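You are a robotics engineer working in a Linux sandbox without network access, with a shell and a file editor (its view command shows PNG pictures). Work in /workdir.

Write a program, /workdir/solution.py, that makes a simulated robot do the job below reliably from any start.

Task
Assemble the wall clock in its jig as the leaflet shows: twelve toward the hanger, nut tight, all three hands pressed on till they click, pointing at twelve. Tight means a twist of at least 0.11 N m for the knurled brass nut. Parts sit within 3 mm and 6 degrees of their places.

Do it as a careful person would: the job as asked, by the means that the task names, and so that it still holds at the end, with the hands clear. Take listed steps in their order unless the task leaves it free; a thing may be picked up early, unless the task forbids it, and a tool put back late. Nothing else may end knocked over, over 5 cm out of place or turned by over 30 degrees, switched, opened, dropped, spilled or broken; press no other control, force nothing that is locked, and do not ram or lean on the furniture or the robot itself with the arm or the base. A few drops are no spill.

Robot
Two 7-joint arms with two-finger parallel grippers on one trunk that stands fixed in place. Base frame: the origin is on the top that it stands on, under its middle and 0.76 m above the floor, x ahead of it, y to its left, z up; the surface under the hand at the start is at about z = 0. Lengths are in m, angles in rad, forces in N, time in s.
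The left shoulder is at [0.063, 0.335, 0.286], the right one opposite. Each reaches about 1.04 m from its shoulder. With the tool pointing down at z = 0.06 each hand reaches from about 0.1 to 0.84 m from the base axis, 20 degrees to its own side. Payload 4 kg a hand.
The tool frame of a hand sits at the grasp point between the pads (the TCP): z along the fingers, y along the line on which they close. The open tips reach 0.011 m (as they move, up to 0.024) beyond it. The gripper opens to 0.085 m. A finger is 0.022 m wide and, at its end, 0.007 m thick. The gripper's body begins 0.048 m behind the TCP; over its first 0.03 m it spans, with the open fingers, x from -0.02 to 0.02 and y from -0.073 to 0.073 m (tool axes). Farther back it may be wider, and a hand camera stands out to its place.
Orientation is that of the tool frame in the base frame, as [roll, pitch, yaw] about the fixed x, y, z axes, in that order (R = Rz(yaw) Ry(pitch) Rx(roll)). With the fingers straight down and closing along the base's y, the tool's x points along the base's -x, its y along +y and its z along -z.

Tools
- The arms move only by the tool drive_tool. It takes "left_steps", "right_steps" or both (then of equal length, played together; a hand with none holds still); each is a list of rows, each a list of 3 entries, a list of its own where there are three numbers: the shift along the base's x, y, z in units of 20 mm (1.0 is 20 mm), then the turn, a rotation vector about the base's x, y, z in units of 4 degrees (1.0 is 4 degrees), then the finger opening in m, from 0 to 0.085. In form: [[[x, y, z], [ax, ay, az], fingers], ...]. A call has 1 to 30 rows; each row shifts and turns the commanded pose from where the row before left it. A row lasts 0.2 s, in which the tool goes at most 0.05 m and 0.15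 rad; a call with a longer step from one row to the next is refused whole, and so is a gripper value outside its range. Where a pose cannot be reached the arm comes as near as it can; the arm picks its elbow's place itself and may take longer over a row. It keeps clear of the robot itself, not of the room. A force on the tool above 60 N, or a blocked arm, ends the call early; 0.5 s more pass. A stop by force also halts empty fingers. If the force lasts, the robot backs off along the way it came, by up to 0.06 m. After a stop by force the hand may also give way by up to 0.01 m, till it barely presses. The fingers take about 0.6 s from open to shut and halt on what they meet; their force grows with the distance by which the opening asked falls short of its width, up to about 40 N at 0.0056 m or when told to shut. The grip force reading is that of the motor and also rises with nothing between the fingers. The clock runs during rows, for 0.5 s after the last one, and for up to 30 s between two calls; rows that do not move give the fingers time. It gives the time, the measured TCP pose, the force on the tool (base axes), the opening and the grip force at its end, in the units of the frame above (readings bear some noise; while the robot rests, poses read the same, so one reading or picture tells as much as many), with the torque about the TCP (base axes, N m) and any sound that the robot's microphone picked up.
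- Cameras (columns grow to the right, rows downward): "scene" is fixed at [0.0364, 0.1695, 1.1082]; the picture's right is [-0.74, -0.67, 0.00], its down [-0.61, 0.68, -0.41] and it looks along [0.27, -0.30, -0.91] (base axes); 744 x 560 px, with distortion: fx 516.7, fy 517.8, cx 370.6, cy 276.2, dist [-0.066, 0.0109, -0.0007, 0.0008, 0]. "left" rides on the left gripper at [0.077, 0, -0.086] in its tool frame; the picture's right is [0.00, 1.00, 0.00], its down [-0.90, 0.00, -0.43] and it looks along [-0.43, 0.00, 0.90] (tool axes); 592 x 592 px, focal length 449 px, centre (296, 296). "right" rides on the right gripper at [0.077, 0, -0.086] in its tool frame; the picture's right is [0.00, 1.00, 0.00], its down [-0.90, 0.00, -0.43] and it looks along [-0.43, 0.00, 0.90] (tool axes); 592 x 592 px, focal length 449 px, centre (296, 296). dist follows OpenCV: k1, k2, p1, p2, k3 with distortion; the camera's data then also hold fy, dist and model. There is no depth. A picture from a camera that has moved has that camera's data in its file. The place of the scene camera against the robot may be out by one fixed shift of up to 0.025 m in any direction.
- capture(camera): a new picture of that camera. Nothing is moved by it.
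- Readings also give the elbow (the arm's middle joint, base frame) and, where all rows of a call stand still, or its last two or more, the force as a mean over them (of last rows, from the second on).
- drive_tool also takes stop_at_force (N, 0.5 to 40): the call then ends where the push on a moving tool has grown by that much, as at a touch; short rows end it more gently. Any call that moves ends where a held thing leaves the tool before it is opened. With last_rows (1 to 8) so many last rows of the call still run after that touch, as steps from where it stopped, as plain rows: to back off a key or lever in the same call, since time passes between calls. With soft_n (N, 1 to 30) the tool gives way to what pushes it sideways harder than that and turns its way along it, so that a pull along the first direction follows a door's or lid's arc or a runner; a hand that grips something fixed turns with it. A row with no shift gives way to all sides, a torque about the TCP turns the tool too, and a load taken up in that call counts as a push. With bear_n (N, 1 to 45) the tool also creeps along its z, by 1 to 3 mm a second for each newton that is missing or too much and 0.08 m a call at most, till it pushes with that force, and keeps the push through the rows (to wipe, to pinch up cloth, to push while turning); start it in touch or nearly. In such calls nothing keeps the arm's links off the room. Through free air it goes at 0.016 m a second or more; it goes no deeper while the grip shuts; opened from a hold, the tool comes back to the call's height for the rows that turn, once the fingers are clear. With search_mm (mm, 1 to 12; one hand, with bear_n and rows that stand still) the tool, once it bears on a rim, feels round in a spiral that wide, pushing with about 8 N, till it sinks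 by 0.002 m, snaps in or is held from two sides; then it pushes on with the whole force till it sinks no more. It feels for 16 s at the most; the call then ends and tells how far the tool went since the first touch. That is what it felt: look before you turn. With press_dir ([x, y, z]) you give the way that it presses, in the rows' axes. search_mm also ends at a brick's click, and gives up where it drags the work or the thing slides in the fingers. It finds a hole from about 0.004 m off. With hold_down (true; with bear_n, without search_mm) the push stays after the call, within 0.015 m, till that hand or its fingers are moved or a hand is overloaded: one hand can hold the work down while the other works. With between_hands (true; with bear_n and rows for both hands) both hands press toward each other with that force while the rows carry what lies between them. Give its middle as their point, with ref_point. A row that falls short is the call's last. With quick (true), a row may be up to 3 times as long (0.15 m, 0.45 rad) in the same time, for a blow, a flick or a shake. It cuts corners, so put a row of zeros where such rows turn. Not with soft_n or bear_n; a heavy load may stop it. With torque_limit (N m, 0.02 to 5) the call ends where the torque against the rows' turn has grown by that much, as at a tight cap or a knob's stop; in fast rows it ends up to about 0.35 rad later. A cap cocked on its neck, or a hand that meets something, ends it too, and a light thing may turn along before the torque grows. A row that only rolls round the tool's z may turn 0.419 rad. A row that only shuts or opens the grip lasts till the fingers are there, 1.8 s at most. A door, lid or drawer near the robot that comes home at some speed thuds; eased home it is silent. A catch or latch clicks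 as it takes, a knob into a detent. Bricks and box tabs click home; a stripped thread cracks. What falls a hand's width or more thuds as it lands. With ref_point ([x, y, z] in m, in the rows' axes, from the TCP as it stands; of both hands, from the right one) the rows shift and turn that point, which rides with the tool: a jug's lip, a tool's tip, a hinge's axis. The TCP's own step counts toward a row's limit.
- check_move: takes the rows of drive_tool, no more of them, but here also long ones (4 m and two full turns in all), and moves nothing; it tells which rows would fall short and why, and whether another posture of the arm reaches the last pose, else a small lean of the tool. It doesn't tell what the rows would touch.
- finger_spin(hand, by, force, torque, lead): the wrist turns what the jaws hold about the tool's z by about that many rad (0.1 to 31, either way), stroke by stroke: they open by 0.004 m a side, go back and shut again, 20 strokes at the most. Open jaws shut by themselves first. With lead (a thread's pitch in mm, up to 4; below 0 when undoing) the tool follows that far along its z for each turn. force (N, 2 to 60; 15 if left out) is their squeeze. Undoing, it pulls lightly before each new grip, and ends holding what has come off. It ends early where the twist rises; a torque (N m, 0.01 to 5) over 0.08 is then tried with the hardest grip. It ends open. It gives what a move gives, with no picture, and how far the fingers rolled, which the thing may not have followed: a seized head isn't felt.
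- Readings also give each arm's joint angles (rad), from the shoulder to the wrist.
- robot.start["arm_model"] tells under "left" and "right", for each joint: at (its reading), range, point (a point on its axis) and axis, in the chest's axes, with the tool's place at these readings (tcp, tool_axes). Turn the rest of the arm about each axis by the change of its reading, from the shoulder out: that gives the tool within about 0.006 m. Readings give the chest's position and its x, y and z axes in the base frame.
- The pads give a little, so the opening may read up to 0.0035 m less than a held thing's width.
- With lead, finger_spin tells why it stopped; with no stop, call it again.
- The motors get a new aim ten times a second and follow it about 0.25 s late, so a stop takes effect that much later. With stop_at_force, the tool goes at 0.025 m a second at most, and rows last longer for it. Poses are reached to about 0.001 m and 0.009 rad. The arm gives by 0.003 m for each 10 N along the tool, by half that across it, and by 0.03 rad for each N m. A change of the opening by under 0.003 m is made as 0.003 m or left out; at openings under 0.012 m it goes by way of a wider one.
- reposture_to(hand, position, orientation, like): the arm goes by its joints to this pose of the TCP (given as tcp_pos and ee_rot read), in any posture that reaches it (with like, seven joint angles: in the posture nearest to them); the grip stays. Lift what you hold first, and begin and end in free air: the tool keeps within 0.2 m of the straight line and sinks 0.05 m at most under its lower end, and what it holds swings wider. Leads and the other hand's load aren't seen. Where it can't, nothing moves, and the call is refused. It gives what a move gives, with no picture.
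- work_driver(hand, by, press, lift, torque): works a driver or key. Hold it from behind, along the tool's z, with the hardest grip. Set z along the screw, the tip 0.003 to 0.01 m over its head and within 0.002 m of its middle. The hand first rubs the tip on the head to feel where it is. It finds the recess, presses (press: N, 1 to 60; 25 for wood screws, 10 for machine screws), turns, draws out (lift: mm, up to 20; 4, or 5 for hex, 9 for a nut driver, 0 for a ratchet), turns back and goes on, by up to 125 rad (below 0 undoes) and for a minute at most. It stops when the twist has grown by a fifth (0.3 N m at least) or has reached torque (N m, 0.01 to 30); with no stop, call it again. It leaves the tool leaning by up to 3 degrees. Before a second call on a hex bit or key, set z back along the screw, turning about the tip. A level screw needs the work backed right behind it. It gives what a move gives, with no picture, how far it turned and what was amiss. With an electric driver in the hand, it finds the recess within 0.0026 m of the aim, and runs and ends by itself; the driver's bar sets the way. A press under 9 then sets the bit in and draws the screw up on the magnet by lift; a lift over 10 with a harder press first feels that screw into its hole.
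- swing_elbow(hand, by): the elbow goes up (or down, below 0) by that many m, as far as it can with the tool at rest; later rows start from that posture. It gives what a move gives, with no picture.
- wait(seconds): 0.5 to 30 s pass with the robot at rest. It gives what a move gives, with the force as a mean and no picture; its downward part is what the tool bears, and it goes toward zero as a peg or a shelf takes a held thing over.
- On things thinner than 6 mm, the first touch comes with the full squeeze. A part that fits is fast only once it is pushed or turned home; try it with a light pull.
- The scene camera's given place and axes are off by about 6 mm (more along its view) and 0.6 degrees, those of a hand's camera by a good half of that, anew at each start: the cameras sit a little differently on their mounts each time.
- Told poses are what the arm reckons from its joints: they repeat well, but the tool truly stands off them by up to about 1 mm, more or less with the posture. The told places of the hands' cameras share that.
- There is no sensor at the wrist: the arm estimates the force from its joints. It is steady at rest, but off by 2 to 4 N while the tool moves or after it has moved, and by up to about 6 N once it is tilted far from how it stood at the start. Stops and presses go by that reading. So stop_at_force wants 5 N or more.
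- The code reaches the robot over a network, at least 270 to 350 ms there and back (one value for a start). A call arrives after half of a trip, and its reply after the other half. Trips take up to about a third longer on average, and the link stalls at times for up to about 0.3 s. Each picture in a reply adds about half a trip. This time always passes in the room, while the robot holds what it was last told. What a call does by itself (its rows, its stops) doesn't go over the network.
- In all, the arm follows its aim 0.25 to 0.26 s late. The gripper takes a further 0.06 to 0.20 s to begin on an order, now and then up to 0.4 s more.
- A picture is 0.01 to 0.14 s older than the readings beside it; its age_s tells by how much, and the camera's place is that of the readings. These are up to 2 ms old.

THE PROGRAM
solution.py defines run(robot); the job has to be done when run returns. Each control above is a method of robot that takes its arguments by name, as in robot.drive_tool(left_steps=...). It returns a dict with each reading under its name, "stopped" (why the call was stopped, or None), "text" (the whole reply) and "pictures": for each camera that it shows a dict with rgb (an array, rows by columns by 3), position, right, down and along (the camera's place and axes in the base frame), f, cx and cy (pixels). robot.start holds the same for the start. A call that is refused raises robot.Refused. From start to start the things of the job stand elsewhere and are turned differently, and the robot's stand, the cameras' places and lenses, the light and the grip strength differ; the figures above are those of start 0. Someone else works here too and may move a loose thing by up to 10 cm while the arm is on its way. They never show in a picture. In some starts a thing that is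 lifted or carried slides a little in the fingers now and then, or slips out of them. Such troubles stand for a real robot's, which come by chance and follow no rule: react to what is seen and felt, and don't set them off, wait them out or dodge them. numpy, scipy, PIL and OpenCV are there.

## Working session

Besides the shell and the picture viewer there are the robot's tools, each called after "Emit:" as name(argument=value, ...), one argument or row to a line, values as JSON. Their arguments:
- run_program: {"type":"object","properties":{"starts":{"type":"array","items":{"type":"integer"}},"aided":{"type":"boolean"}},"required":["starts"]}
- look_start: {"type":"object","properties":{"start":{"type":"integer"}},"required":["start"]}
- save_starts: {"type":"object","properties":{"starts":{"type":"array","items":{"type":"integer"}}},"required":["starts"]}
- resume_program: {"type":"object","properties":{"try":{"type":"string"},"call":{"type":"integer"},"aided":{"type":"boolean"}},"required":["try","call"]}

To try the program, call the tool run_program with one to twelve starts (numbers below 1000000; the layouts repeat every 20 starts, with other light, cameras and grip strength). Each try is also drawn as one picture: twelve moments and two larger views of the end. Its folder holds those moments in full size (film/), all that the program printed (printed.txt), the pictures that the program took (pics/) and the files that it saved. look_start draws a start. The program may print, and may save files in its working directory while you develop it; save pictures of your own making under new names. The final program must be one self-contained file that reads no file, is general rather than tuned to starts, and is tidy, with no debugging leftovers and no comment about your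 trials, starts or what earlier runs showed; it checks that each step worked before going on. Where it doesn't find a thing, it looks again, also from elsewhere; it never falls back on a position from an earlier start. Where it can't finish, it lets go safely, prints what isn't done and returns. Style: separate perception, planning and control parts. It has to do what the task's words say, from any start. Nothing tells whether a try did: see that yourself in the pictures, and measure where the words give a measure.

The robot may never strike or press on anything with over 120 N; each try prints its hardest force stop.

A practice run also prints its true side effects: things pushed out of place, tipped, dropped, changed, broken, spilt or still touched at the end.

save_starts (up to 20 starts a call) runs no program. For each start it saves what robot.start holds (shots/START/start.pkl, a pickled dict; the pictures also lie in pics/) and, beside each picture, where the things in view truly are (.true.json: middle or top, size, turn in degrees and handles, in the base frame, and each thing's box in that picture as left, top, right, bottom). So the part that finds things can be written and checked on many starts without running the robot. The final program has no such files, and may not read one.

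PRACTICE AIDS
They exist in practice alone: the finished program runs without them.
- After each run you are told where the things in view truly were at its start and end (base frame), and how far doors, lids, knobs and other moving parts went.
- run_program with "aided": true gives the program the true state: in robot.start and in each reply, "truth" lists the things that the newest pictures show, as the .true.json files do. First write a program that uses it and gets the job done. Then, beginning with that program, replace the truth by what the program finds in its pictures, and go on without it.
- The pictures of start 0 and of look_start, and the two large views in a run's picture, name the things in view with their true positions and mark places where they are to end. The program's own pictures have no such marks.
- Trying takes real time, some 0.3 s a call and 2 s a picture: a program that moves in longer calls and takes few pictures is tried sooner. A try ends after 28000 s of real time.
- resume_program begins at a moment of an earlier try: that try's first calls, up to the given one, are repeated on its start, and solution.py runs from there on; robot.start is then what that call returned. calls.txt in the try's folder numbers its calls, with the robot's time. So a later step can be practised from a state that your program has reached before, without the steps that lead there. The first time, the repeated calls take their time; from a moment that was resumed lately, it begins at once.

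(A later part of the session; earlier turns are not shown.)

```bash
cd /workdir; wc -l src/*.py; cat dev/mk.sh; cat src/a_head.py src/b_things.py
```

```text
   76 src/a_head.py
  222 src/b_things.py
  332 src/c_perception.py
  329 src/d_planning.py
  169 src/e_control.py
  570 src/f_job.py
 1698 total
#!/bin/bash
cd /workdir
if [ "$1" = final ]; then cat src/*.py > solution.py; else cat src/*.py dev/tail.py $@ dev/hooks.py > solution.py; fi
python -m py_compile solution.py && wc -l solution.py
"""Assemble the wall clock in its jig with the left arm.

Lengths are in mm and angles in rad; a pose is a 4 x 4 matrix in the base frame.
The file has five parts: the things, perception, planning, control and the job.
"""
import itertools
from contextlib import suppress
from dataclasses import dataclass, replace

import cv2
import numpy as np
from scipy.optimize import least_squares
from scipy.spatial.transform import Rotation

DEGREE = np.pi / 180
UP = np.array([0.0, 0.0, 1.0])


class Trouble(Exception):
    """The job cannot go on."""


def shift(x=0.0, y=0.0, z=0.0):
    pose = np.eye(4)
    pose[:3, 3] = x, y, z
    return pose


def turn(x=0.0, y=0.0, z=0.0):
    pose = np.eye(4)
    pose[:3, :3] = Rotation.from_rotvec([x, y, z]).as_matrix()
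    return pose


def inverse(pose):
    return np.linalg.inv(pose)


def apply(pose, points):
    return np.asarray(points, float) @ pose[:3, :3].T + pose[:3, 3]


def unit(vectors):
    return vectors / (np.linalg.norm(vectors, axis=-1, keepdims=True) + 1e-12)


def nudged(pose, step):
    """The pose shifted by step[:3] and turned about its own origin by step[3:], in base axes."""
    moved = turn(*step[3:]) @ pose
    moved[:3, 3] = pose[:3, 3] + step[:3]
    return moved


def step_between(start, end):
    """The step that nudges one pose into the other."""
    spin = Rotation.from_matrix(end[:3, :3] @ start[:3, :3].T).as_rotvec()
    return np.r_[end[:3, 3] - start[:3, 3], spin]


def heading(pose):
    return np.arctan2(pose[1, 0], pose[0, 0])


def tilt(pose):
    return np.arccos(np.clip(pose[2, 2], -1, 1))


def wrapped(angle):
    return (angle + np.pi) % (2 * np.pi) - np.pi


def level(pose):
    """The pose set upright, with its place and heading kept."""
    return shift(*pose[:3, 3]) @ turn(z=heading(pose))


# ======================================================================================
# The things: shapes of the parts, the board and the gripper
# ======================================================================================

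def circle(radius, start=0.0, end=2 * np.pi):
    angles = np.linspace(start, end, 49)
    return radius * np.c_[np.cos(angles), np.sin(angles)]


def rectangle(half_x, half_y):
    return np.array([(1, -1), (1, 1), (-1, 1), (-1, -1), (1, -1)]) * (half_x, half_y)


def mirrored(half):
    """An anticlockwise outline, from the (x, half width) pairs of one side."""
    half = np.array(half, float)
    return np.r_[half * (1, -1), half[::-1]]


def inside(outline, spacing):
    """A grid of the points within an outline."""
    low, high = outline.min(0), outline.max(0)
    grid = itertools.product(*[np.arange(a, b + 1e-6, spacing) for a, b in zip(low, high)])
    contour = outline.astype(np.float32)
    return np.array([p for p in grid if cv2.pointPolygonTest(contour, p, False) >= 0])


def at_height(points, z):
    return np.c_[points, np.full(len(points), float(z))]


class Shape:
    """A rigid thing as the edges that show in a picture, and points that show its colour."""

    def __init__(self, colour=None, spacing=1.0):
        self.colour = colour
        self.spacing = spacing
        self.edges = np.zeros((0, 13))      # point, run, normals of its two faces, convex or not
        self.rings = np.zeros((0, 4))       # radius, height, radial and axial part of the normal
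        self.core = np.zeros((0, 3))        # points within the thing
        self.skin = np.zeros((0, 3))        # points that cover it densely

    def edge(self, outline, z, facing=1, wall=0, convex=True):
        """Add an edge round a flat face; its wall looks outward (1), inward (-1) or isn't there."""
        along = np.r_[0, np.cumsum(np.linalg.norm(np.diff(outline, axis=0), axis=1))]
        marks = np.linspace(0, along[-1], int(np.ceil(along[-1] / self.spacing)) + 1)
        line = at_height(np.c_[np.interp(marks, along, outline[:, 0]),
                               np.interp(marks, along, outline[:, 1])], z)
        runs = np.diff(line, axis=0)
        faces = np.tile(facing * UP, (len(runs), 1))
        walls = wall * unit(np.cross(runs, UP)) if wall else faces
        rows = np.c_[line[:-1] + runs / 2, runs, faces, walls, np.full(len(runs), convex)]
        self.edges = np.r_[self.edges, rows]
        return self

    def plate(self, outline, low, high):
        self.edge(outline, high, 1, 1).edge(outline, low, -1, 1)
        cover = inside(outline, 0.7)
        self.skin = np.r_[self.skin, at_height(cover, low), at_height(cover, high)]
        return self

    def round(self, profile):
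        """Add a smooth surface round the z axis, from (radius, height) pairs going up."""
        profile = np.array(profile, float)
        runs = np.diff(profile, axis=0)
        self.rings = np.r_[self.rings, np.c_[profile[:-1] + runs / 2, runs[:, 1], -runs[:, 0]]]
        return self

    def tube(self, radius, low, high):
        return self.round([(radius, z) for z in np.linspace(low, high, int(high - low) + 1)])

    def hole(self, radius, low, high):
        wall = -1 if high - low < radius else 0
        return self.edge(circle(radius), high, 1, wall).edge(circle(radius), low, -1, wall)

    def coloured(self, points):
        self.core = np.r_[self.core, points]
        return self

    def contour(self, eye):
        """The edges seen from a point in the shape's frame: points, runs, how clearly they show."""
        sight = eye - self.edges[:, :3]
        seen = sum(((self.edges[:, k:k + 3] * sight).sum(1) > 0).astype(int) for k in (6, 9))
        crease = (self.edges[:, 6:9] != self.edges[:, 9:12]).any(1)
        clearness = np.where(seen == 2, np.where(crease, 0.3, 1.0), seen * self.edges[:, 12])
        parts = [np.c_[self.edges[:, :6], clearness][clearness > 0]]
        radius, z, outward, upward = self.rings.T
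        cosine = (radius * outward - (eye[2] - z) * upward) / (np.hypot(*eye[:2]) * outward + 1e-9)
        for side in (-1, 1):
            angle = np.arctan2(eye[1], eye[0]) + side * np.arccos(np.clip(cosine, -1, 1))
            c, s = np.cos(angle), np.sin(angle)
            points = np.c_[radius * c, radius * s, z]
            rays = unit(eye - points)
            across = unit(np.cross(np.c_[outward * c, outward * s, upward], rays))
            length = np.abs((np.c_[-upward * c, -upward * s, outward] * across).sum(1))
            runs = across * np.maximum(length, 0.1)[:, None]
            parts.append(np.c_[points, runs, np.ones(len(z))][np.abs(cosine) < 1])
        rows = np.concatenate(parts)
        return rows[:, :3], rows[:, 3:6], rows[:, 6]


def ring_shape(colour, radius, low, high):
    shape = Shape(colour).plate(circle(radius), low, high).tube(radius, low, high)
    shape.skin[shape.skin[:, 2] == low, 2] = 0
    return shape.hole(4.3, low, high).coloured(at_height(circle(radius / 2 + 2.15), (low + high) / 2))


def hand_shape(colour, blade, hole=None):
    """A hand along x: a blade on a bored hub or, with no hole, on a domed cap."""
    shape = Shape(colour).plate(mirrored(blade), 4.5, 5.8)
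    shape.edge(circle(7), 0, -1, 1).coloured(at_height(circle(4.8)[::3], 3))
    shape.coloured([(x, 0, 5) for x in np.arange(8, blade[-1][0] - 6, 1.5)])
    cover = inside(circle(7), 0.7)
    shape.skin = np.r_[shape.skin, at_height(cover, 0), at_height(cover, 6)]
    if hole is None:
        dome = [(7 * np.cos(a), 4.5 + 3.8 * np.sin(a)) for a in np.linspace(0, 1.4, 30)]
        return shape.tube(7, 0, 4.5).round(dome)
    gap = np.arcsin(blade[0][1] / 7)
    return shape.edge(circle(7, gap, 2 * np.pi - gap), 6, 1, 1).tube(7, 0, 6).hole(hole, 0, 6)


def dial_shape():
    """The dial's rim and hole; its twelve lies along x. The print is learnt from pictures."""
    shape = Shape("ivory").edge(circle(4.3), 5)
    shape.spacing = 2.5
    shape.edge(circle(75), 12.2, 1, 1).edge(circle(75), 0, -1, 1)
    shape.edge(circle(69.9), 12.2, 1, -1).edge(circle(69.9), 5, 1, -1, convex=False)
    cover = inside(circle(75), 0.7)
    shape.skin = np.r_[np.c_[cover, np.where(np.hypot(*cover.T) > 69.5, 14, 5)], at_height(cover[::7], 0)]
    return shape.coloured(at_height(np.r_[circle(30), circle(48), circle(66)], 5))


def twelve_mark_shape():
    """The black triangle under the dial's twelve."""
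    outline = np.array([(34.9, -6.3), (46.8, 0), (34.9, 6.3), (34.9, -6.3)])
    return Shape("grey").edge(outline, 5).coloured(at_height(circle(2) + (39, 0), 5))


def shaft_shape(above=0.0):
    """The stepped shaft as far as it stands free; heights count from the top of the board."""
    shape = Shape(spacing=0.6)
    for radius, low, high in [(4, 17, 33), (2.55, 36, 41), (1.7, 42, 47), (0.95, 48, 51)]:
        if high > above + 1:
            shape.tube(radius, max(low, above), high).edge(circle(radius), max(low, above), 1, 1, convex=False)
    return shape


def movement_shape(body):
    """The movement's shaft on the z axis and its hanger along x, with or without its body."""
    shape = shaft_shape()
    shape.colour, shape.spacing = "grey", 1.5
    if body:
        shape.edge(rectangle(28, 28), 14)
    end = circle(9, -np.pi / 2, np.pi / 2) + (45.7, 0)
    shape.edge(np.r_[[(25.5, -9)], end, [(25.5, 9), (25.5, -9)]], 17)
    shape.edge(circle(3.25) + (45.8, 0), 17)
    return shape.coloured(at_height(np.r_[circle(15), circle(22)], 17))


@dataclass(eq=False)
class Part:
    """A loose part. Its origin is the middle of its hole, on its underside."""
    name: str
    kind: str
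    shape: Shape
    width: float            # across, where it is gripped
    height: float           # of the wall that is gripped
    bite: float             # the fingertips' best height over its underside
    peg: tuple              # where it waits, in the board's frame
    foot: float             # radius of that peg's foot
    seat: float             # height of its underside over the board once it is on the shaft
    slack: float            # it is on the shaft when it gets within this of its seat

    def middle(self, pose):
        return apply(pose, self.shape.core).mean(0)


HOUR_BLADE = [(6, 3.5), (23.5, 3.1), (28.8, 7.5), (42, 0)]
MINUTE_BLADE = [(6.5, 2.8), (36, 2.2), (43.8, 5.2), (63, 0)]
SECOND_BLADE = [(6.7, 2.1), (64, 1.1)]

GASKET = Part("gasket", "ring", ring_shape("grey", 16, 0, 3), 32, 3, -2, (52, -135, 12), 9.5, 17, 6)
DIAL = Part("dial", "dial", dial_shape(), 6, 14, 6, (0, 200, 10), 31, 20, 6)
WASHER = Part("washer", "ring", ring_shape("grey", 11.1, 0.5, 1.5), 22, 2, -2.5, (52, -200, 12), 7, 25, 6)
NUT = Part("nut", "ring", ring_shape("yellow", 10, 0, 8), 20, 8, 2, (52, -262, 10), 7, 27, 8)
HOUR = Part("hour hand", "hand", hand_shape("grey", HOUR_BLADE, 2.8), 14, 6, 1.4, (-62, -135, 14), 5, 36, 5)
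MINUTE = Part("minute hand", "hand", hand_shape("yellow", MINUTE_BLADE, 1.8), 14, 6, 1.4, (-62, -199, 14), 5, 42, 5)
SECOND = Part("second hand", "hand", hand_shape("red", SECOND_BLADE), 14, 6, 1.4, (-62, -262, 14), 5, 48, 2.7)
PARTS = [GASKET, DIAL, WASHER, NUT, HOUR, MINUTE, SECOND]

BOARD_TOP = 40.0
BOARD_HALF = (90, 300)
SHAFT_TOP = 52.0

FULL_OPENING = 85.0
SHOULDER = np.array([63.0, 335.0, 286.0])
WRIST = np.array([0.0, 0.0, -310.0])    # in the tool's frame
FOLDED_REACH = 255.0                    # the elbow doesn't bring the wrist nearer to the shoulder
DOWN = np.diag([-1.0, 1.0, -1.0, 1.0])
CAMERA_MOUNT = shift(77, 0, -86.4) @ turn(y=-25.48 * DEGREE) @ turn(z=np.pi / 2)
HAND_HULL = np.array([*itertools.product((-20, 20), (-73, 73), [-60]), *itertools.product([105], (-45, 45), (-70, -110)),
                      *at_height(circle(50)[::4], -150), *at_height(circle(55)[::4], -340)])


def finger_reach(opening):
    """How far the fingertips stand beyond the tool's origin; they swing forward as they close."""
    return np.sqrt(57.5 ** 2 - (opening / 2 - 5.5) ** 2) - 33.6


def gripper_points(opening, sweep=0.0):
    """Points on the gripper's underside, with the room that each finger sweeps as it closes."""
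    pad = itertools.product(np.linspace(-11, 11, 12), np.linspace(-sweep, 7, 6), [0])
    sides = itertools.product((-11, 11), (0, 7), range(3, 40, 4))
    rib = [(x, min(7 + 2.6 * rise, 12.5 + 0.5 * rise), rise + 1.5)
           for x in (-8, -4, 0, 4, 8) for rise in (1, *range(2, 41, 3))]
    links = itertools.product(range(-20, 21, 10), range(0, 41, 8), [42])
    x, out, rise = np.array([*pad, *sides, *rib, *links]).T
    finger = np.c_[x, out + opening / 2, finger_reach(opening) - rise]
    camera = list(itertools.product((55, 100), (-45, 0, 45), [-70]))
    return np.r_[finger, finger * (1, -1, 1), camera]
```

```bash
cd /workdir; cat src/d_planning.py
```

```text
# ======================================================================================
# Planning: where to look from, how to grip, which way to go
# ======================================================================================

HEADING_RANGE = (-25 * DEGREE, 215 * DEGREE)    # what the wrist reaches with the elbow at ease
CORNER_PITCH = 20 * DEGREE                      # level pads ride over a thin ring that lies flat; their corners don't


def tool_pose(place, bearing, lean=(0.0, 0.0)):
    """The tool pointing down, turned by a bearing, then leant about the base's x and y."""
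    return shift(*place) @ turn(*lean) @ turn(z=bearing) @ DOWN


def lean_of(axis):
    """The turn about x and y that brings the vertical onto an axis."""
    return unit(np.cross(UP, axis))[:2] * np.arccos(np.clip(axis[2], -1, 1))


def bearing_and_lean(tool):
    lean = lean_of(-tool[:3, 2])
    middle = np.mean(HEADING_RANGE)
    return middle + wrapped(heading(turn(*-lean) @ tool @ DOWN) - middle), lean


def within_reach(tool):
    return (HEADING_RANGE[0] <= bearing_and_lean(tool)[0] <= HEADING_RANGE[1]
            and np.linalg.norm(apply(tool, WRIST) - SHOULDER) > FOLDED_REACH)


class Scene:
    """Where things are believed to be. A part that is held or lost has no pose."""

    def __init__(self, movement):
        self.board = movement
        self.movement = movement
        self.twelve = 0.0       # the way that the hands are to point, from the hanger
        self.poses = {}
        self.last_seen = {}

    def lose(self, part, place):
        self.poses.pop(part, None)
        self.last_seen[part] = np.array(place)

    def seat(self, part):
        return self.movement @ shift(z=part.seat) @ turn(z=self.twelve if part.kind == "hand" else 0)

    def move_all(self, change):
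        self.board, self.movement = change @ self.board, change @ self.movement
        self.poses = {part: change @ pose for part, pose in self.poses.items()}

    def intrusion(self, tool):
        """The shift that keeps the hand and the wrist off the furniture beyond the board and off the trunk."""
        hull = apply(tool, HAND_HULL)
        x, y, _ = apply(inverse(self.board), hull).T
        beyond = (x - np.where(y < -270, 140, 175)).max()
        return shift(x=-beyond if beyond > 0 else max(0.0, 80 - hull[:, 0].min()))

    def has_room_for(self, tool):
        return within_reach(tool) and self.intrusion(tool)[0, 3] == 0

    def on_shaft(self, pose):
        x, y, z = apply(inverse(self.movement), pose[:3, 3])
        return np.hypot(x, y) < 2.5 and z < SHAFT_TOP and tilt(pose) < 25 * DEGREE

    def mounted(self, part):
        return part in self.poses and self.on_shaft(self.poses[part])

    def rise(self, part):
        """How far a part is above its seat."""
        return (self.poses[part] - self.seat(part))[2, 3]

    def twist(self, part):
        """How far a part is turned from twelve."""
        return 0.0 if part.kind == "ring" else wrapped(heading(self.poses[part]) - heading(self.seat(part)))

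    def stack_height(self):
        """How far up the shaft is covered, over the board."""
        return max([GASKET.seat] + [part.seat + self.rise(part) + (5 if part is DIAL else part.height)
                                    for part in PARTS if self.mounted(part)])

    def relief(self, without=None):
        return Relief(self, without)


class Relief:
    """A map of how high things stand on and round the board."""
    HALF = np.array([260, 460])

    def __init__(self, scene, without):
        self.to_board = inverse(scene.board)
        self.widened = {}
        self.heights = np.full(2 * self.HALF + 1, -BOARD_TOP, np.float32)
        x, y = np.indices(self.heights.shape) - self.HALF[:, None, None]
        blocks = [((0, 0), BOARD_HALF, 0), ((0, 0), (37, 37), 14), ((0, 0), (28, 28), 17), ((40, 0), (15, 9), 17)]
        posts = [((0, 0), 4, 36), ((0, 0), 2.6, 42), ((0, 0), 1.8, SHAFT_TOP)]
        for part in PARTS:
            posts += [(part.peg[:2], part.foot, part.peg[2]), (part.peg[:2], 2.5 if part.kind == "hand" else 4, 19)]
            if part.kind == "hand":
                blocks.append(((part.peg[0] + 25, part.peg[1]), (3, 8), 18.5))
        areas = [((abs(x - a) <= dx) & (abs(y - b) <= dy), top) for (a, b), (dx, dy), top in blocks]
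        areas += [(np.hypot(x - a, y - b) <= radius, top) for (a, b), radius, top in posts]
        for area, top in areas:
            self.heights[area] = np.maximum(self.heights[area], top)
        for part, pose in scene.poses.items():
            if part is not without:
                cells, tops = self.cells(apply(pose, part.shape.skin))
                np.maximum.at(self.heights, cells, tops)

    def cells(self, points):
        local = apply(self.to_board, points)
        return tuple(np.clip(np.rint(local[:, :2]).astype(int) + self.HALF, 0, 2 * self.HALF).T), local[:, 2]

    def overlap(self, points, margin):
        """How far the points have to rise to clear all that lies within a margin beside them."""
        if margin not in self.widened:
            disc = cv2.getStructuringElement(cv2.MORPH_ELLIPSE, (2 * margin + 1,) * 2)
            self.widened[margin] = cv2.dilate(self.heights, disc)
        cells, heights = self.cells(points)
        return float((self.widened[margin][cells] - heights).max())

    def floor(self, place):
        return place[2] + self.overlap(np.array([place]), 0)

    def sinkage(self, part, pose):
        """How deep a part at a pose would lie in what is under it; below zero it would float."""
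        skin = part.shape.skin
        return self.overlap(apply(pose, skin[np.hypot(*skin[:, :2].T) > 6]), 0)


def viewpoint(camera, target, height, bearing, slant):
    """The upright tool pose whose camera sees a target from a height, so far off the vertical."""
    tool = tool_pose((0, 0, 0), bearing)
    eye = target + apply(turn(z=bearing), (-height * np.tan(slant), 0, height))
    return shift(*(eye - apply(tool, camera.mount[:3, 3]))) @ tool


def plan_route(start, goal, points, relief, margin, via=(), low=False):
    """Tool poses, a short step apart, that take the given points over everything on the way.

    A low route stays just over what is under it, so that nothing carried can fall far.
    """
    states = [np.r_[tool[:3, 3], np.hstack(bearing_and_lean(tool))] for tool in (start, goal)]
    corners = np.array([states[0][:2], *via, states[1][:2]])
    along = np.r_[0, np.cumsum(np.linalg.norm(np.diff(corners, axis=0), axis=1) + 1e-6)]
    spacing = 1.7 * margin
    change = states[1] - states[0]
    count = int(np.ceil(max(along[-1] / spacing, np.linalg.norm(change[3:]) / 0.12, 1)))
    path = []
    for share in np.linspace(0, 1, count + 1):
        state = states[0] + share * change
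        place = [np.interp(share * along[-1], along, corners[:, k]) for k in (0, 1)]
        path.append(tool_pose((*place, state[2]), state[3], state[4:]))
    straight = np.array([pose[2, 3] for pose in path])
    heights = straight + [relief.overlap(apply(pose, points), margin) + min(margin, 11) for pose in path]
    heights = np.maximum(heights, np.r_[straight[0], straight[1:-1] * (not low), straight[-1]])
    apart = np.abs(np.subtract.outer(range(count + 1), range(count + 1)))
    heights = (heights - spacing * np.maximum(apart - 1, 0)).max(1)
    return [shift(z=z - pose[2, 3]) @ pose for pose, z in zip(path, heights)] + [goal]


def lane(scene, part, place):
    """Corners that lead a part from the pegs to the jig along the free strip between the pegs."""
    y = apply(inverse(scene.board), place)[1]
    if part is DIAL or y > -125:
        return []
    x = -22 if part.kind == "hand" else 20
    return list(apply(scene.board, [(x, y + 8, 0), (x, -112, 0)])[:, :2])


def turning_path(scene, tool, angle):
    """Tool poses that turn what the tool holds about the shaft."""
    angles = np.linspace(0, angle, int(abs(angle) / (2 * DEGREE)) + 2)[1:]
    return [scene.movement @ turn(z=a) @ inverse(scene.movement) @ tool for a in angles]


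def nut_grip(scene):
    """The tool round the nut, with the fingertips just clear of the washer."""
    return tool_pose(apply(scene.seat(NUT), (0, 0, NUT.bite + 0.5 + finger_reach(NUT.width))), 100 * DEGREE)


def mounting_pose(scene, part, held):
    """The tool pose that puts a held part on its seat, or None if that grip doesn't allow it."""
    seat = scene.seat(part)
    tool = seat @ inverse(held)
    bearing, lean = bearing_and_lean(tool)
    askew = np.linalg.norm(lean) > (15 if part.kind == "hand" else 28) * DEGREE
    if askew or part.kind == "hand" and abs(held[0, 3]) > 11:
        return None
    tools = [tool]
    if part.kind == "ring":
        tools = [seat @ turn(z=way * DEGREE - bearing) @ inverse(held) for way in range(0, 181, 30)]
    return next((tool for tool in tools if scene.has_room_for(tool)), None)


@dataclass
class Grasp:
    tool: np.ndarray
    width: float            # of what lies between the pads
    spare: float            # how far the tool may stay higher and still grip
    cost: float
    site: np.ndarray        # the point of the part that comes between the pads
    by_faces: bool = False
    graze: float = 0.0      # how far the fingertips are to reach into what the part lies on
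    opening: float = FULL_OPENING


def rim_grasps(part, pose):
    """Grips across the dial's rim."""
    for angle, flip in itertools.product(np.arange(0, 360, 15) * DEGREE, (0, np.pi)):
        rim = pose @ turn(z=angle) @ shift(0, -72.5, part.bite)
        tool = rim @ turn(z=flip) @ DOWN @ shift(z=-finger_reach(part.width))
        cost = 2 * abs(wrapped(angle + flip)) + flip + 0.1 * (rim[2, 3] < pose[2, 3])
        yield Grasp(tool, part.width, 3.0, cost, apply(turn(z=angle), (0, -72.5, 9)))


def pinch_grasps(part, pose):
    """Grips on a ring or a hand: across its wall or its blade or, where it stands on edge, by its faces."""
    axis, blade = pose[:3, 2] * np.sign(pose[2, 2]), pose[:3, 0]
    leans = [np.zeros(2)]
    if 8 * DEGREE < np.arccos(min(axis[2], 1)) < 50 * DEGREE:
        leans.append(unit(lean_of(axis)) * min(np.linalg.norm(lean_of(axis)), 30 * DEGREE))
    first = heading(pose) if part.kind == "hand" else 0.0
    sites = [(0, part.width)] + [(17, 5), (27, 5)] * (part.kind == "hand")
    for lean, k, (x, width) in itertools.product(leans, range(36), sites):
        frame = tool_pose((0, 0, 0), first + k * 10 * DEGREE, lean)
        across = abs(frame[:3, 1] @ axis)
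        by_faces = across > np.cos(35 * DEGREE)
        crossed = part.kind == "hand" and abs(frame[:3, 1] @ blade) > np.sin(12 * DEGREE)
        if crossed or not (by_faces or across < np.sin(18 * DEGREE)):
            continue
        site = np.array([x, 0, 5 if x else part.height / 2])
        holds = [(offset, 0.0) for offset in (0, 3.5, -3.5, 7, -7)]
        if by_faces:
            width, depth, spare = (2 if x else part.height), 1.0, 0.25 * width
        elif x:
            depth, spare = 3.0, 2.0
        else:
            depth, spare = part.height / 2 - part.bite, part.height - part.bite - 3
            holds += [(-8.5, -CORNER_PITCH), (8.5, CORNER_PITCH)] * (part.height < 4)
        for offset, pitch in holds:
            tool = (shift(*apply(pose, site)) @ frame @ shift(z=depth) @ turn(y=pitch)
                    @ shift(offset, 0, -finger_reach(width)))
            cost = (0.5 * abs(bearing_and_lean(frame)[0]) + 0.25 * abs(offset) + 10 * across * (not by_faces)
                    + 4 * np.linalg.norm(lean) + 0.2 * x)
            yield Grasp(tool, width, spare + 2.8 * (pitch != 0), cost, site, by_faces, graze=0.6 * (pitch != 0))


def gripped(grasp, pose):
    """The part's pose in the tool's frame once the pads have squared and centred it."""
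    held = inverse(grasp.tool) @ pose
    site, axis = apply(held, grasp.site), held[:3, 2]
    squared = np.sign(axis[1]) * np.eye(3)[1] if grasp.by_faces else unit(axis * (1, 0, 1))
    held = turn(*unit(np.cross(axis, squared)) * np.arccos(min(axis @ squared, 1))) @ held
    return shift(*(site * (1, 0, 1) - apply(held, grasp.site))) @ held


def plan_grasp(scene, part, pose, failed=()):
    """The best grip that clears everything round a part and differs from those that failed."""
    relief = scene.relief(without=part)
    options = [g for g in (rim_grasps if part is DIAL else pinch_grasps)(part, pose) if scene.has_room_for(g.tool)]
    for grasp in options:
        grasp.cost += 8 * (mounting_pose(scene, part, gripped(grasp, pose)) is None)
        grasp.cost += sum(3 for other in failed if np.linalg.norm(step_between(other, grasp.tool) * [1, 1, 1, 15, 15, 15]) < 3)
    best = None
    for grasp in sorted(options, key=lambda g: g.cost):
        if best and best.cost <= grasp.cost:
            break
        for gap, margin, cost in [(7, 3, 0), (4, 2, 1), (2.5, 1, 3), (2, 0, 7)]:
            opening = max(grasp.width + 2 * gap, 13.0)
            sweep = (opening - grasp.width) / 2 - margin
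            points = apply(grasp.tool @ shift(z=finger_reach(grasp.width) - finger_reach(opening)),
                           gripper_points(opening, sweep))
            rise = max(0.0, relief.overlap(points, margin) + 0.2 - grasp.graze)
            cost += grasp.cost + 0.5 * rise
            if rise <= grasp.spare and (best is None or cost < best.cost):
                best = replace(grasp, tool=shift(z=rise) @ grasp.tool, spare=grasp.spare - rise,
                               cost=cost, opening=opening)
    return best


def plan_set_down(scene, part, held, tool, opening):
    """The tool pose that lays a held part on a free spot, so that it settles upright and straight."""
    def awkwardness(frame):
        lying = frame @ held
        askew = 0 if part.kind == "ring" else abs(wrapped(heading(lying) - heading(scene.board)))
        slope = min(tilt(lying), np.pi - tilt(lying)) if part.kind == "ring" else tilt(lying)
        bearing, lean = bearing_and_lean(frame)
        roomy = scene.has_room_for(shift(*apply(scene.board, (0, -100, 30))) @ frame)
        return 4 * max(slope - 35 * DEGREE, 0) + askew + 0.2 * abs(bearing) + np.linalg.norm(lean) + 100 * (not roomy)

    leans = np.r_[[(0, 0)], circle(21 * DEGREE)[:-1:4], circle(42 * DEGREE)[:-1:4]]
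    bearings = np.arange(-20, 211, 10) * DEGREE
    frame = min((tool_pose((0, 0, 0), b, lean) for b in bearings for lean in leans), key=awkwardness)
    load = apply(frame @ held, part.shape.skin[::5])
    points = np.r_[apply(frame, gripper_points(opening)), load]
    relief = scene.relief()

    def resting(spot):
        place = apply(scene.board, (*spot, 0)) - load.mean(0) * (1, 1, 0)
        return shift(*place) @ shift(z=relief.overlap(points + place, 2)) @ frame

    def unfitness(pose):
        crowding = sum(relief.overlap(points + pose[:3, 3], margin) > 1 for margin in (8, 14, 20))
        fall = abs(pose[2, 3] + load[:, 2].min() - BOARD_TOP)
        return 10 * fall + 100 * crowding + 0.2 * np.linalg.norm(pose[:2, 3] - tool[:2, 3])

    poses = map(resting, itertools.product(range(-50, 51, 5), range(-260, 261, 10)))
    return min(filter(scene.has_room_for, poses), key=unfitness, default=None)


@dataclass
class Handover:
    """How a clock hand is turned over: the helper takes its blade, rolls it, and gives it back."""
    offer: np.ndarray       # the working tool as it offers the hand
    roll: list              # the helping tool's poses, from taking the blade to holding it upright
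    upright: np.ndarray     # the hand's pose after that
    retake: np.ndarray      # the working tool as it takes the hub again


def plan_handover(scene, held):
    """The handover for a hand held by its hub, or None unless its blade points away from the camera."""
    if held[0, 0] > -np.cos(15 * DEGREE):
        return None
    upright = shift(scene.board[0, 3] + 55, 0, 125) @ turn(z=-95 * DEGREE) @ turn(y=-45 * DEGREE)
    angle = np.arctan2(-held[2, 1], -held[2, 2])
    blade = shift(19 + finger_reach(0), 0, 5.15) @ turn(y=-np.pi / 2) @ turn(z=np.sign(angle) * np.pi / 2)
    roll = [upright @ turn(x=a) @ blade for a in np.linspace(angle, 0, 25)]
    retake = upright @ shift(z=finger_reach(HOUR.width) - 4) @ DOWN
    return Handover(upright @ turn(x=angle) @ inverse(held), roll, upright, retake)
```

```bash
cd /workdir; cat src/e_control.py
```

```text
# ======================================================================================
# Control: the arms
# ======================================================================================

class Setback(Exception):
    """A step went wrong, and the part has to be looked for again."""


def read_pose(reply, side):
    pose = shift(*1000 * np.array(reply[side + "_tcp_pos"]))
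    pose[:3, :3] = Rotation.from_euler("xyz", reply[side + "_ee_rot"]).as_matrix()
    return pose


class Arm:
    """One arm with its gripper."""

    def __init__(self, robot, side):
        self.robot, self.side = robot, side
        self.reply = robot.start
        self.opening = FULL_OPENING
        self.aim = read_pose(self.reply, side)  # the pose last commanded
        self.clicks = 0                         # how many have been heard
        self.settled = False                    # at rest in free air after a move long enough to be followed

    @property
    def pose(self):
        return read_pose(self.reply, self.side)

    @property
    def width(self):
        return 1000 * self.reply[self.side + "_width"]

    def reposture(self, pose, joints):
        """Go to a pose by the joints, in the posture nearest to the given one."""
        angles = Rotation.from_matrix(pose[:3, :3]).as_euler("xyz")
        self.reply = self.robot.reposture_to(hand=self.side, position=(pose[:3, 3] / 1000).tolist(),
                                             orientation=angles.tolist(), like=[float(q) for q in joints])
        self.aim, self.settled = self.pose, False

    def drive(self, steps, **options):
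        """Play steps as rows; returns why the robot stopped early, or None."""
        for first in range(0, len(steps), 30):
            batch = steps[first:first + 30]
            rows = [[(s[:3] / 20).tolist(), (s[3:] / (4 * DEGREE)).tolist(), self.opening / 1000] for s in batch]
            self.reply = self.robot.drive_tool(**{self.side + "_steps": rows}, **options)
            self.clicks += sum(line.startswith("heard") and ("snap" in line or "click" in line)
                               for line in self.reply["text"].splitlines())
            for step in batch:
                self.aim = nudged(self.aim, step)
            if self.reply["stopped"]:
                return self.reply["stopped"]
        return None

    def steps_through(self, path, stride):
        steps = []
        for start, end in zip([self.aim, *path], path):
            step = step_between(start, end)
            count = int(np.ceil(max(np.linalg.norm(step[:3]) / stride, np.linalg.norm(step[3:]) / 0.14) - 0.01))
            steps += [step / max(count, 1)] * count
        return steps or [np.zeros(6)]

    def follow(self, path, stride):
        """Go through poses in free air, by so many mm a row at most."""
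        steps = self.steps_through(path, stride)
        stopped = self.drive(steps)
        miss = step_between(self.aim, self.pose)
        if stopped or np.linalg.norm(miss[:3]) > 5 or np.linalg.norm(miss[3:]) > 0.05:
            self.aim = self.pose
            raise Setback(stopped or "the arm fell short")
        self.settled = np.linalg.norm(steps[-1][:3]) > 2

    def feel(self, goal, force, stride=3.0):
        """Go straight toward a pose till something is touched; returns how far short of it the tool is."""
        way = unit(goal[:3, 3] - self.aim[:3, 3])
        stopped = self.drive(self.steps_through([goal], stride), stop_at_force=force)
        short = (goal[:3, 3] - self.pose[:3, 3]) @ way
        self.settled = False
        if stopped:
            self.aim = shift(*-short * way) @ goal
        return short

    def grip(self, opening):
        self.opening = float(np.clip(opening, 0, FULL_OPENING))
        self.drive([np.zeros(6)] * 2)
        if 0 < self.opening < 12:
            self.opening = self.width


class WorkingArm(Arm):
    """The left arm. Its poses are reckoned from the hand camera's told place, the steadier reading."""
    HOME = tool_pose((250, 80, 320), 0)
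    HOME_JOINTS = (0.8, 0.2, 0, 1.6, 0, 1.3, 2.3)

    def __init__(self, robot):
        super().__init__(robot, "left")
        self.datum = 0.0        # added to heights so that they agree with the board's top as felt
        self.offsets = []       # from the tool's own reading to the one by the camera

    @property
    def pose(self):
        offset = np.mean(self.offsets, axis=0) if self.offsets else np.zeros(3)
        return shift(*offset) @ shift(z=self.datum) @ super().pose

    @property
    def at_ease(self):
        """Whether the joints are still about as at home, with the elbow up and the wrist not wound round."""
        joints = self.reply["left_joint angles"]
        winding = joints[6] + bearing_and_lean(self.pose)[0] - self.HOME_JOINTS[6]
        return joints[1] > 0 and abs(joints[2]) < 0.7 and abs(winding) < 1.5

    def set_datum(self, change):
        self.datum += change
        self.aim = shift(z=change) @ self.aim

    def photograph(self, camera):
        picture = self.robot.capture(camera="left")["pictures"]["left"]
        told = shift(*1000 * np.array(picture["position"]))
        told[:3, :3] = Rotation.from_matrix(np.c_[picture["right"], picture["down"], picture["along"]]).as_matrix()
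        tool = told @ inverse(CAMERA_MOUNT)
        if self.settled or not self.offsets:
            self.offsets.append(tool[:3, 3] - read_pose(self.reply, "left")[:3, 3])
            gain = 0.3 if len(self.offsets) > 1 else 1.0
            self.aim = nudged(self.aim, gain * step_between(self.aim, shift(z=self.datum) @ tool))
            self.settled = False
        return View(picture, shift(z=self.datum) @ tool, self.width, camera)

    def go_home(self):
        """Go straight up clear of the work, and from there by the joints to the home posture."""
        if self.aim[2, 3] < 230:
            self.drive(self.steps_through([shift(z=230 - self.aim[2, 3]) @ self.aim], 30))
        self.reposture(self.HOME, self.HOME_JOINTS)

    def ease(self):
        if not self.at_ease:
            self.go_home()

    def screw(self, angle, pitch, torque):
        """Turn what is between the jaws; returns whether the twist rose to the torque."""
        self.reply = self.robot.finger_spin(hand="left", by=angle, lead=pitch, torque=torque)
        self.aim, self.opening, self.settled = self.pose, self.width, False
        return "twist" in (self.reply["stopped"] or "")




class HelpingArm(Arm):
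    """The right arm, which waits out of the way unless a clock hand has to be turned over."""
    REACHING_JOINTS = (-0.3, 0.2, 0, 2.2, 0, 1.0, 0)

    def __init__(self, robot):
        super().__init__(robot, "right")
        self.stowed_joints = joints = np.array(robot.start["right_joint angles"])
        joints[1:6] = 0.1 * np.sign(joints[1]), joints[0] - 0.12, 1.0, 0.0, 1.55

    def pose_at(self, joints):
        start = self.robot.start
        model = start["arm_model"][self.side]
        pose = shift(*1000 * np.array(model["tcp"]))
        pose[:3, :3] = np.array(model["tool_axes"]).T
        for axis, point, change in reversed(list(zip(model["axis"], model["point"], joints - model["at"]))):
            pivot = shift(*1000 * np.array(point))
            pose = pivot @ turn(*change * np.array(axis)) @ inverse(pivot) @ pose
        chest = shift(*1000 * np.array(start["chest position"]))
        chest[:3, :3] = np.array(start["chest axes"]).T
        return chest @ pose

    def stow(self):
        self.reposture(self.pose_at(self.stowed_joints), self.stowed_joints)
```

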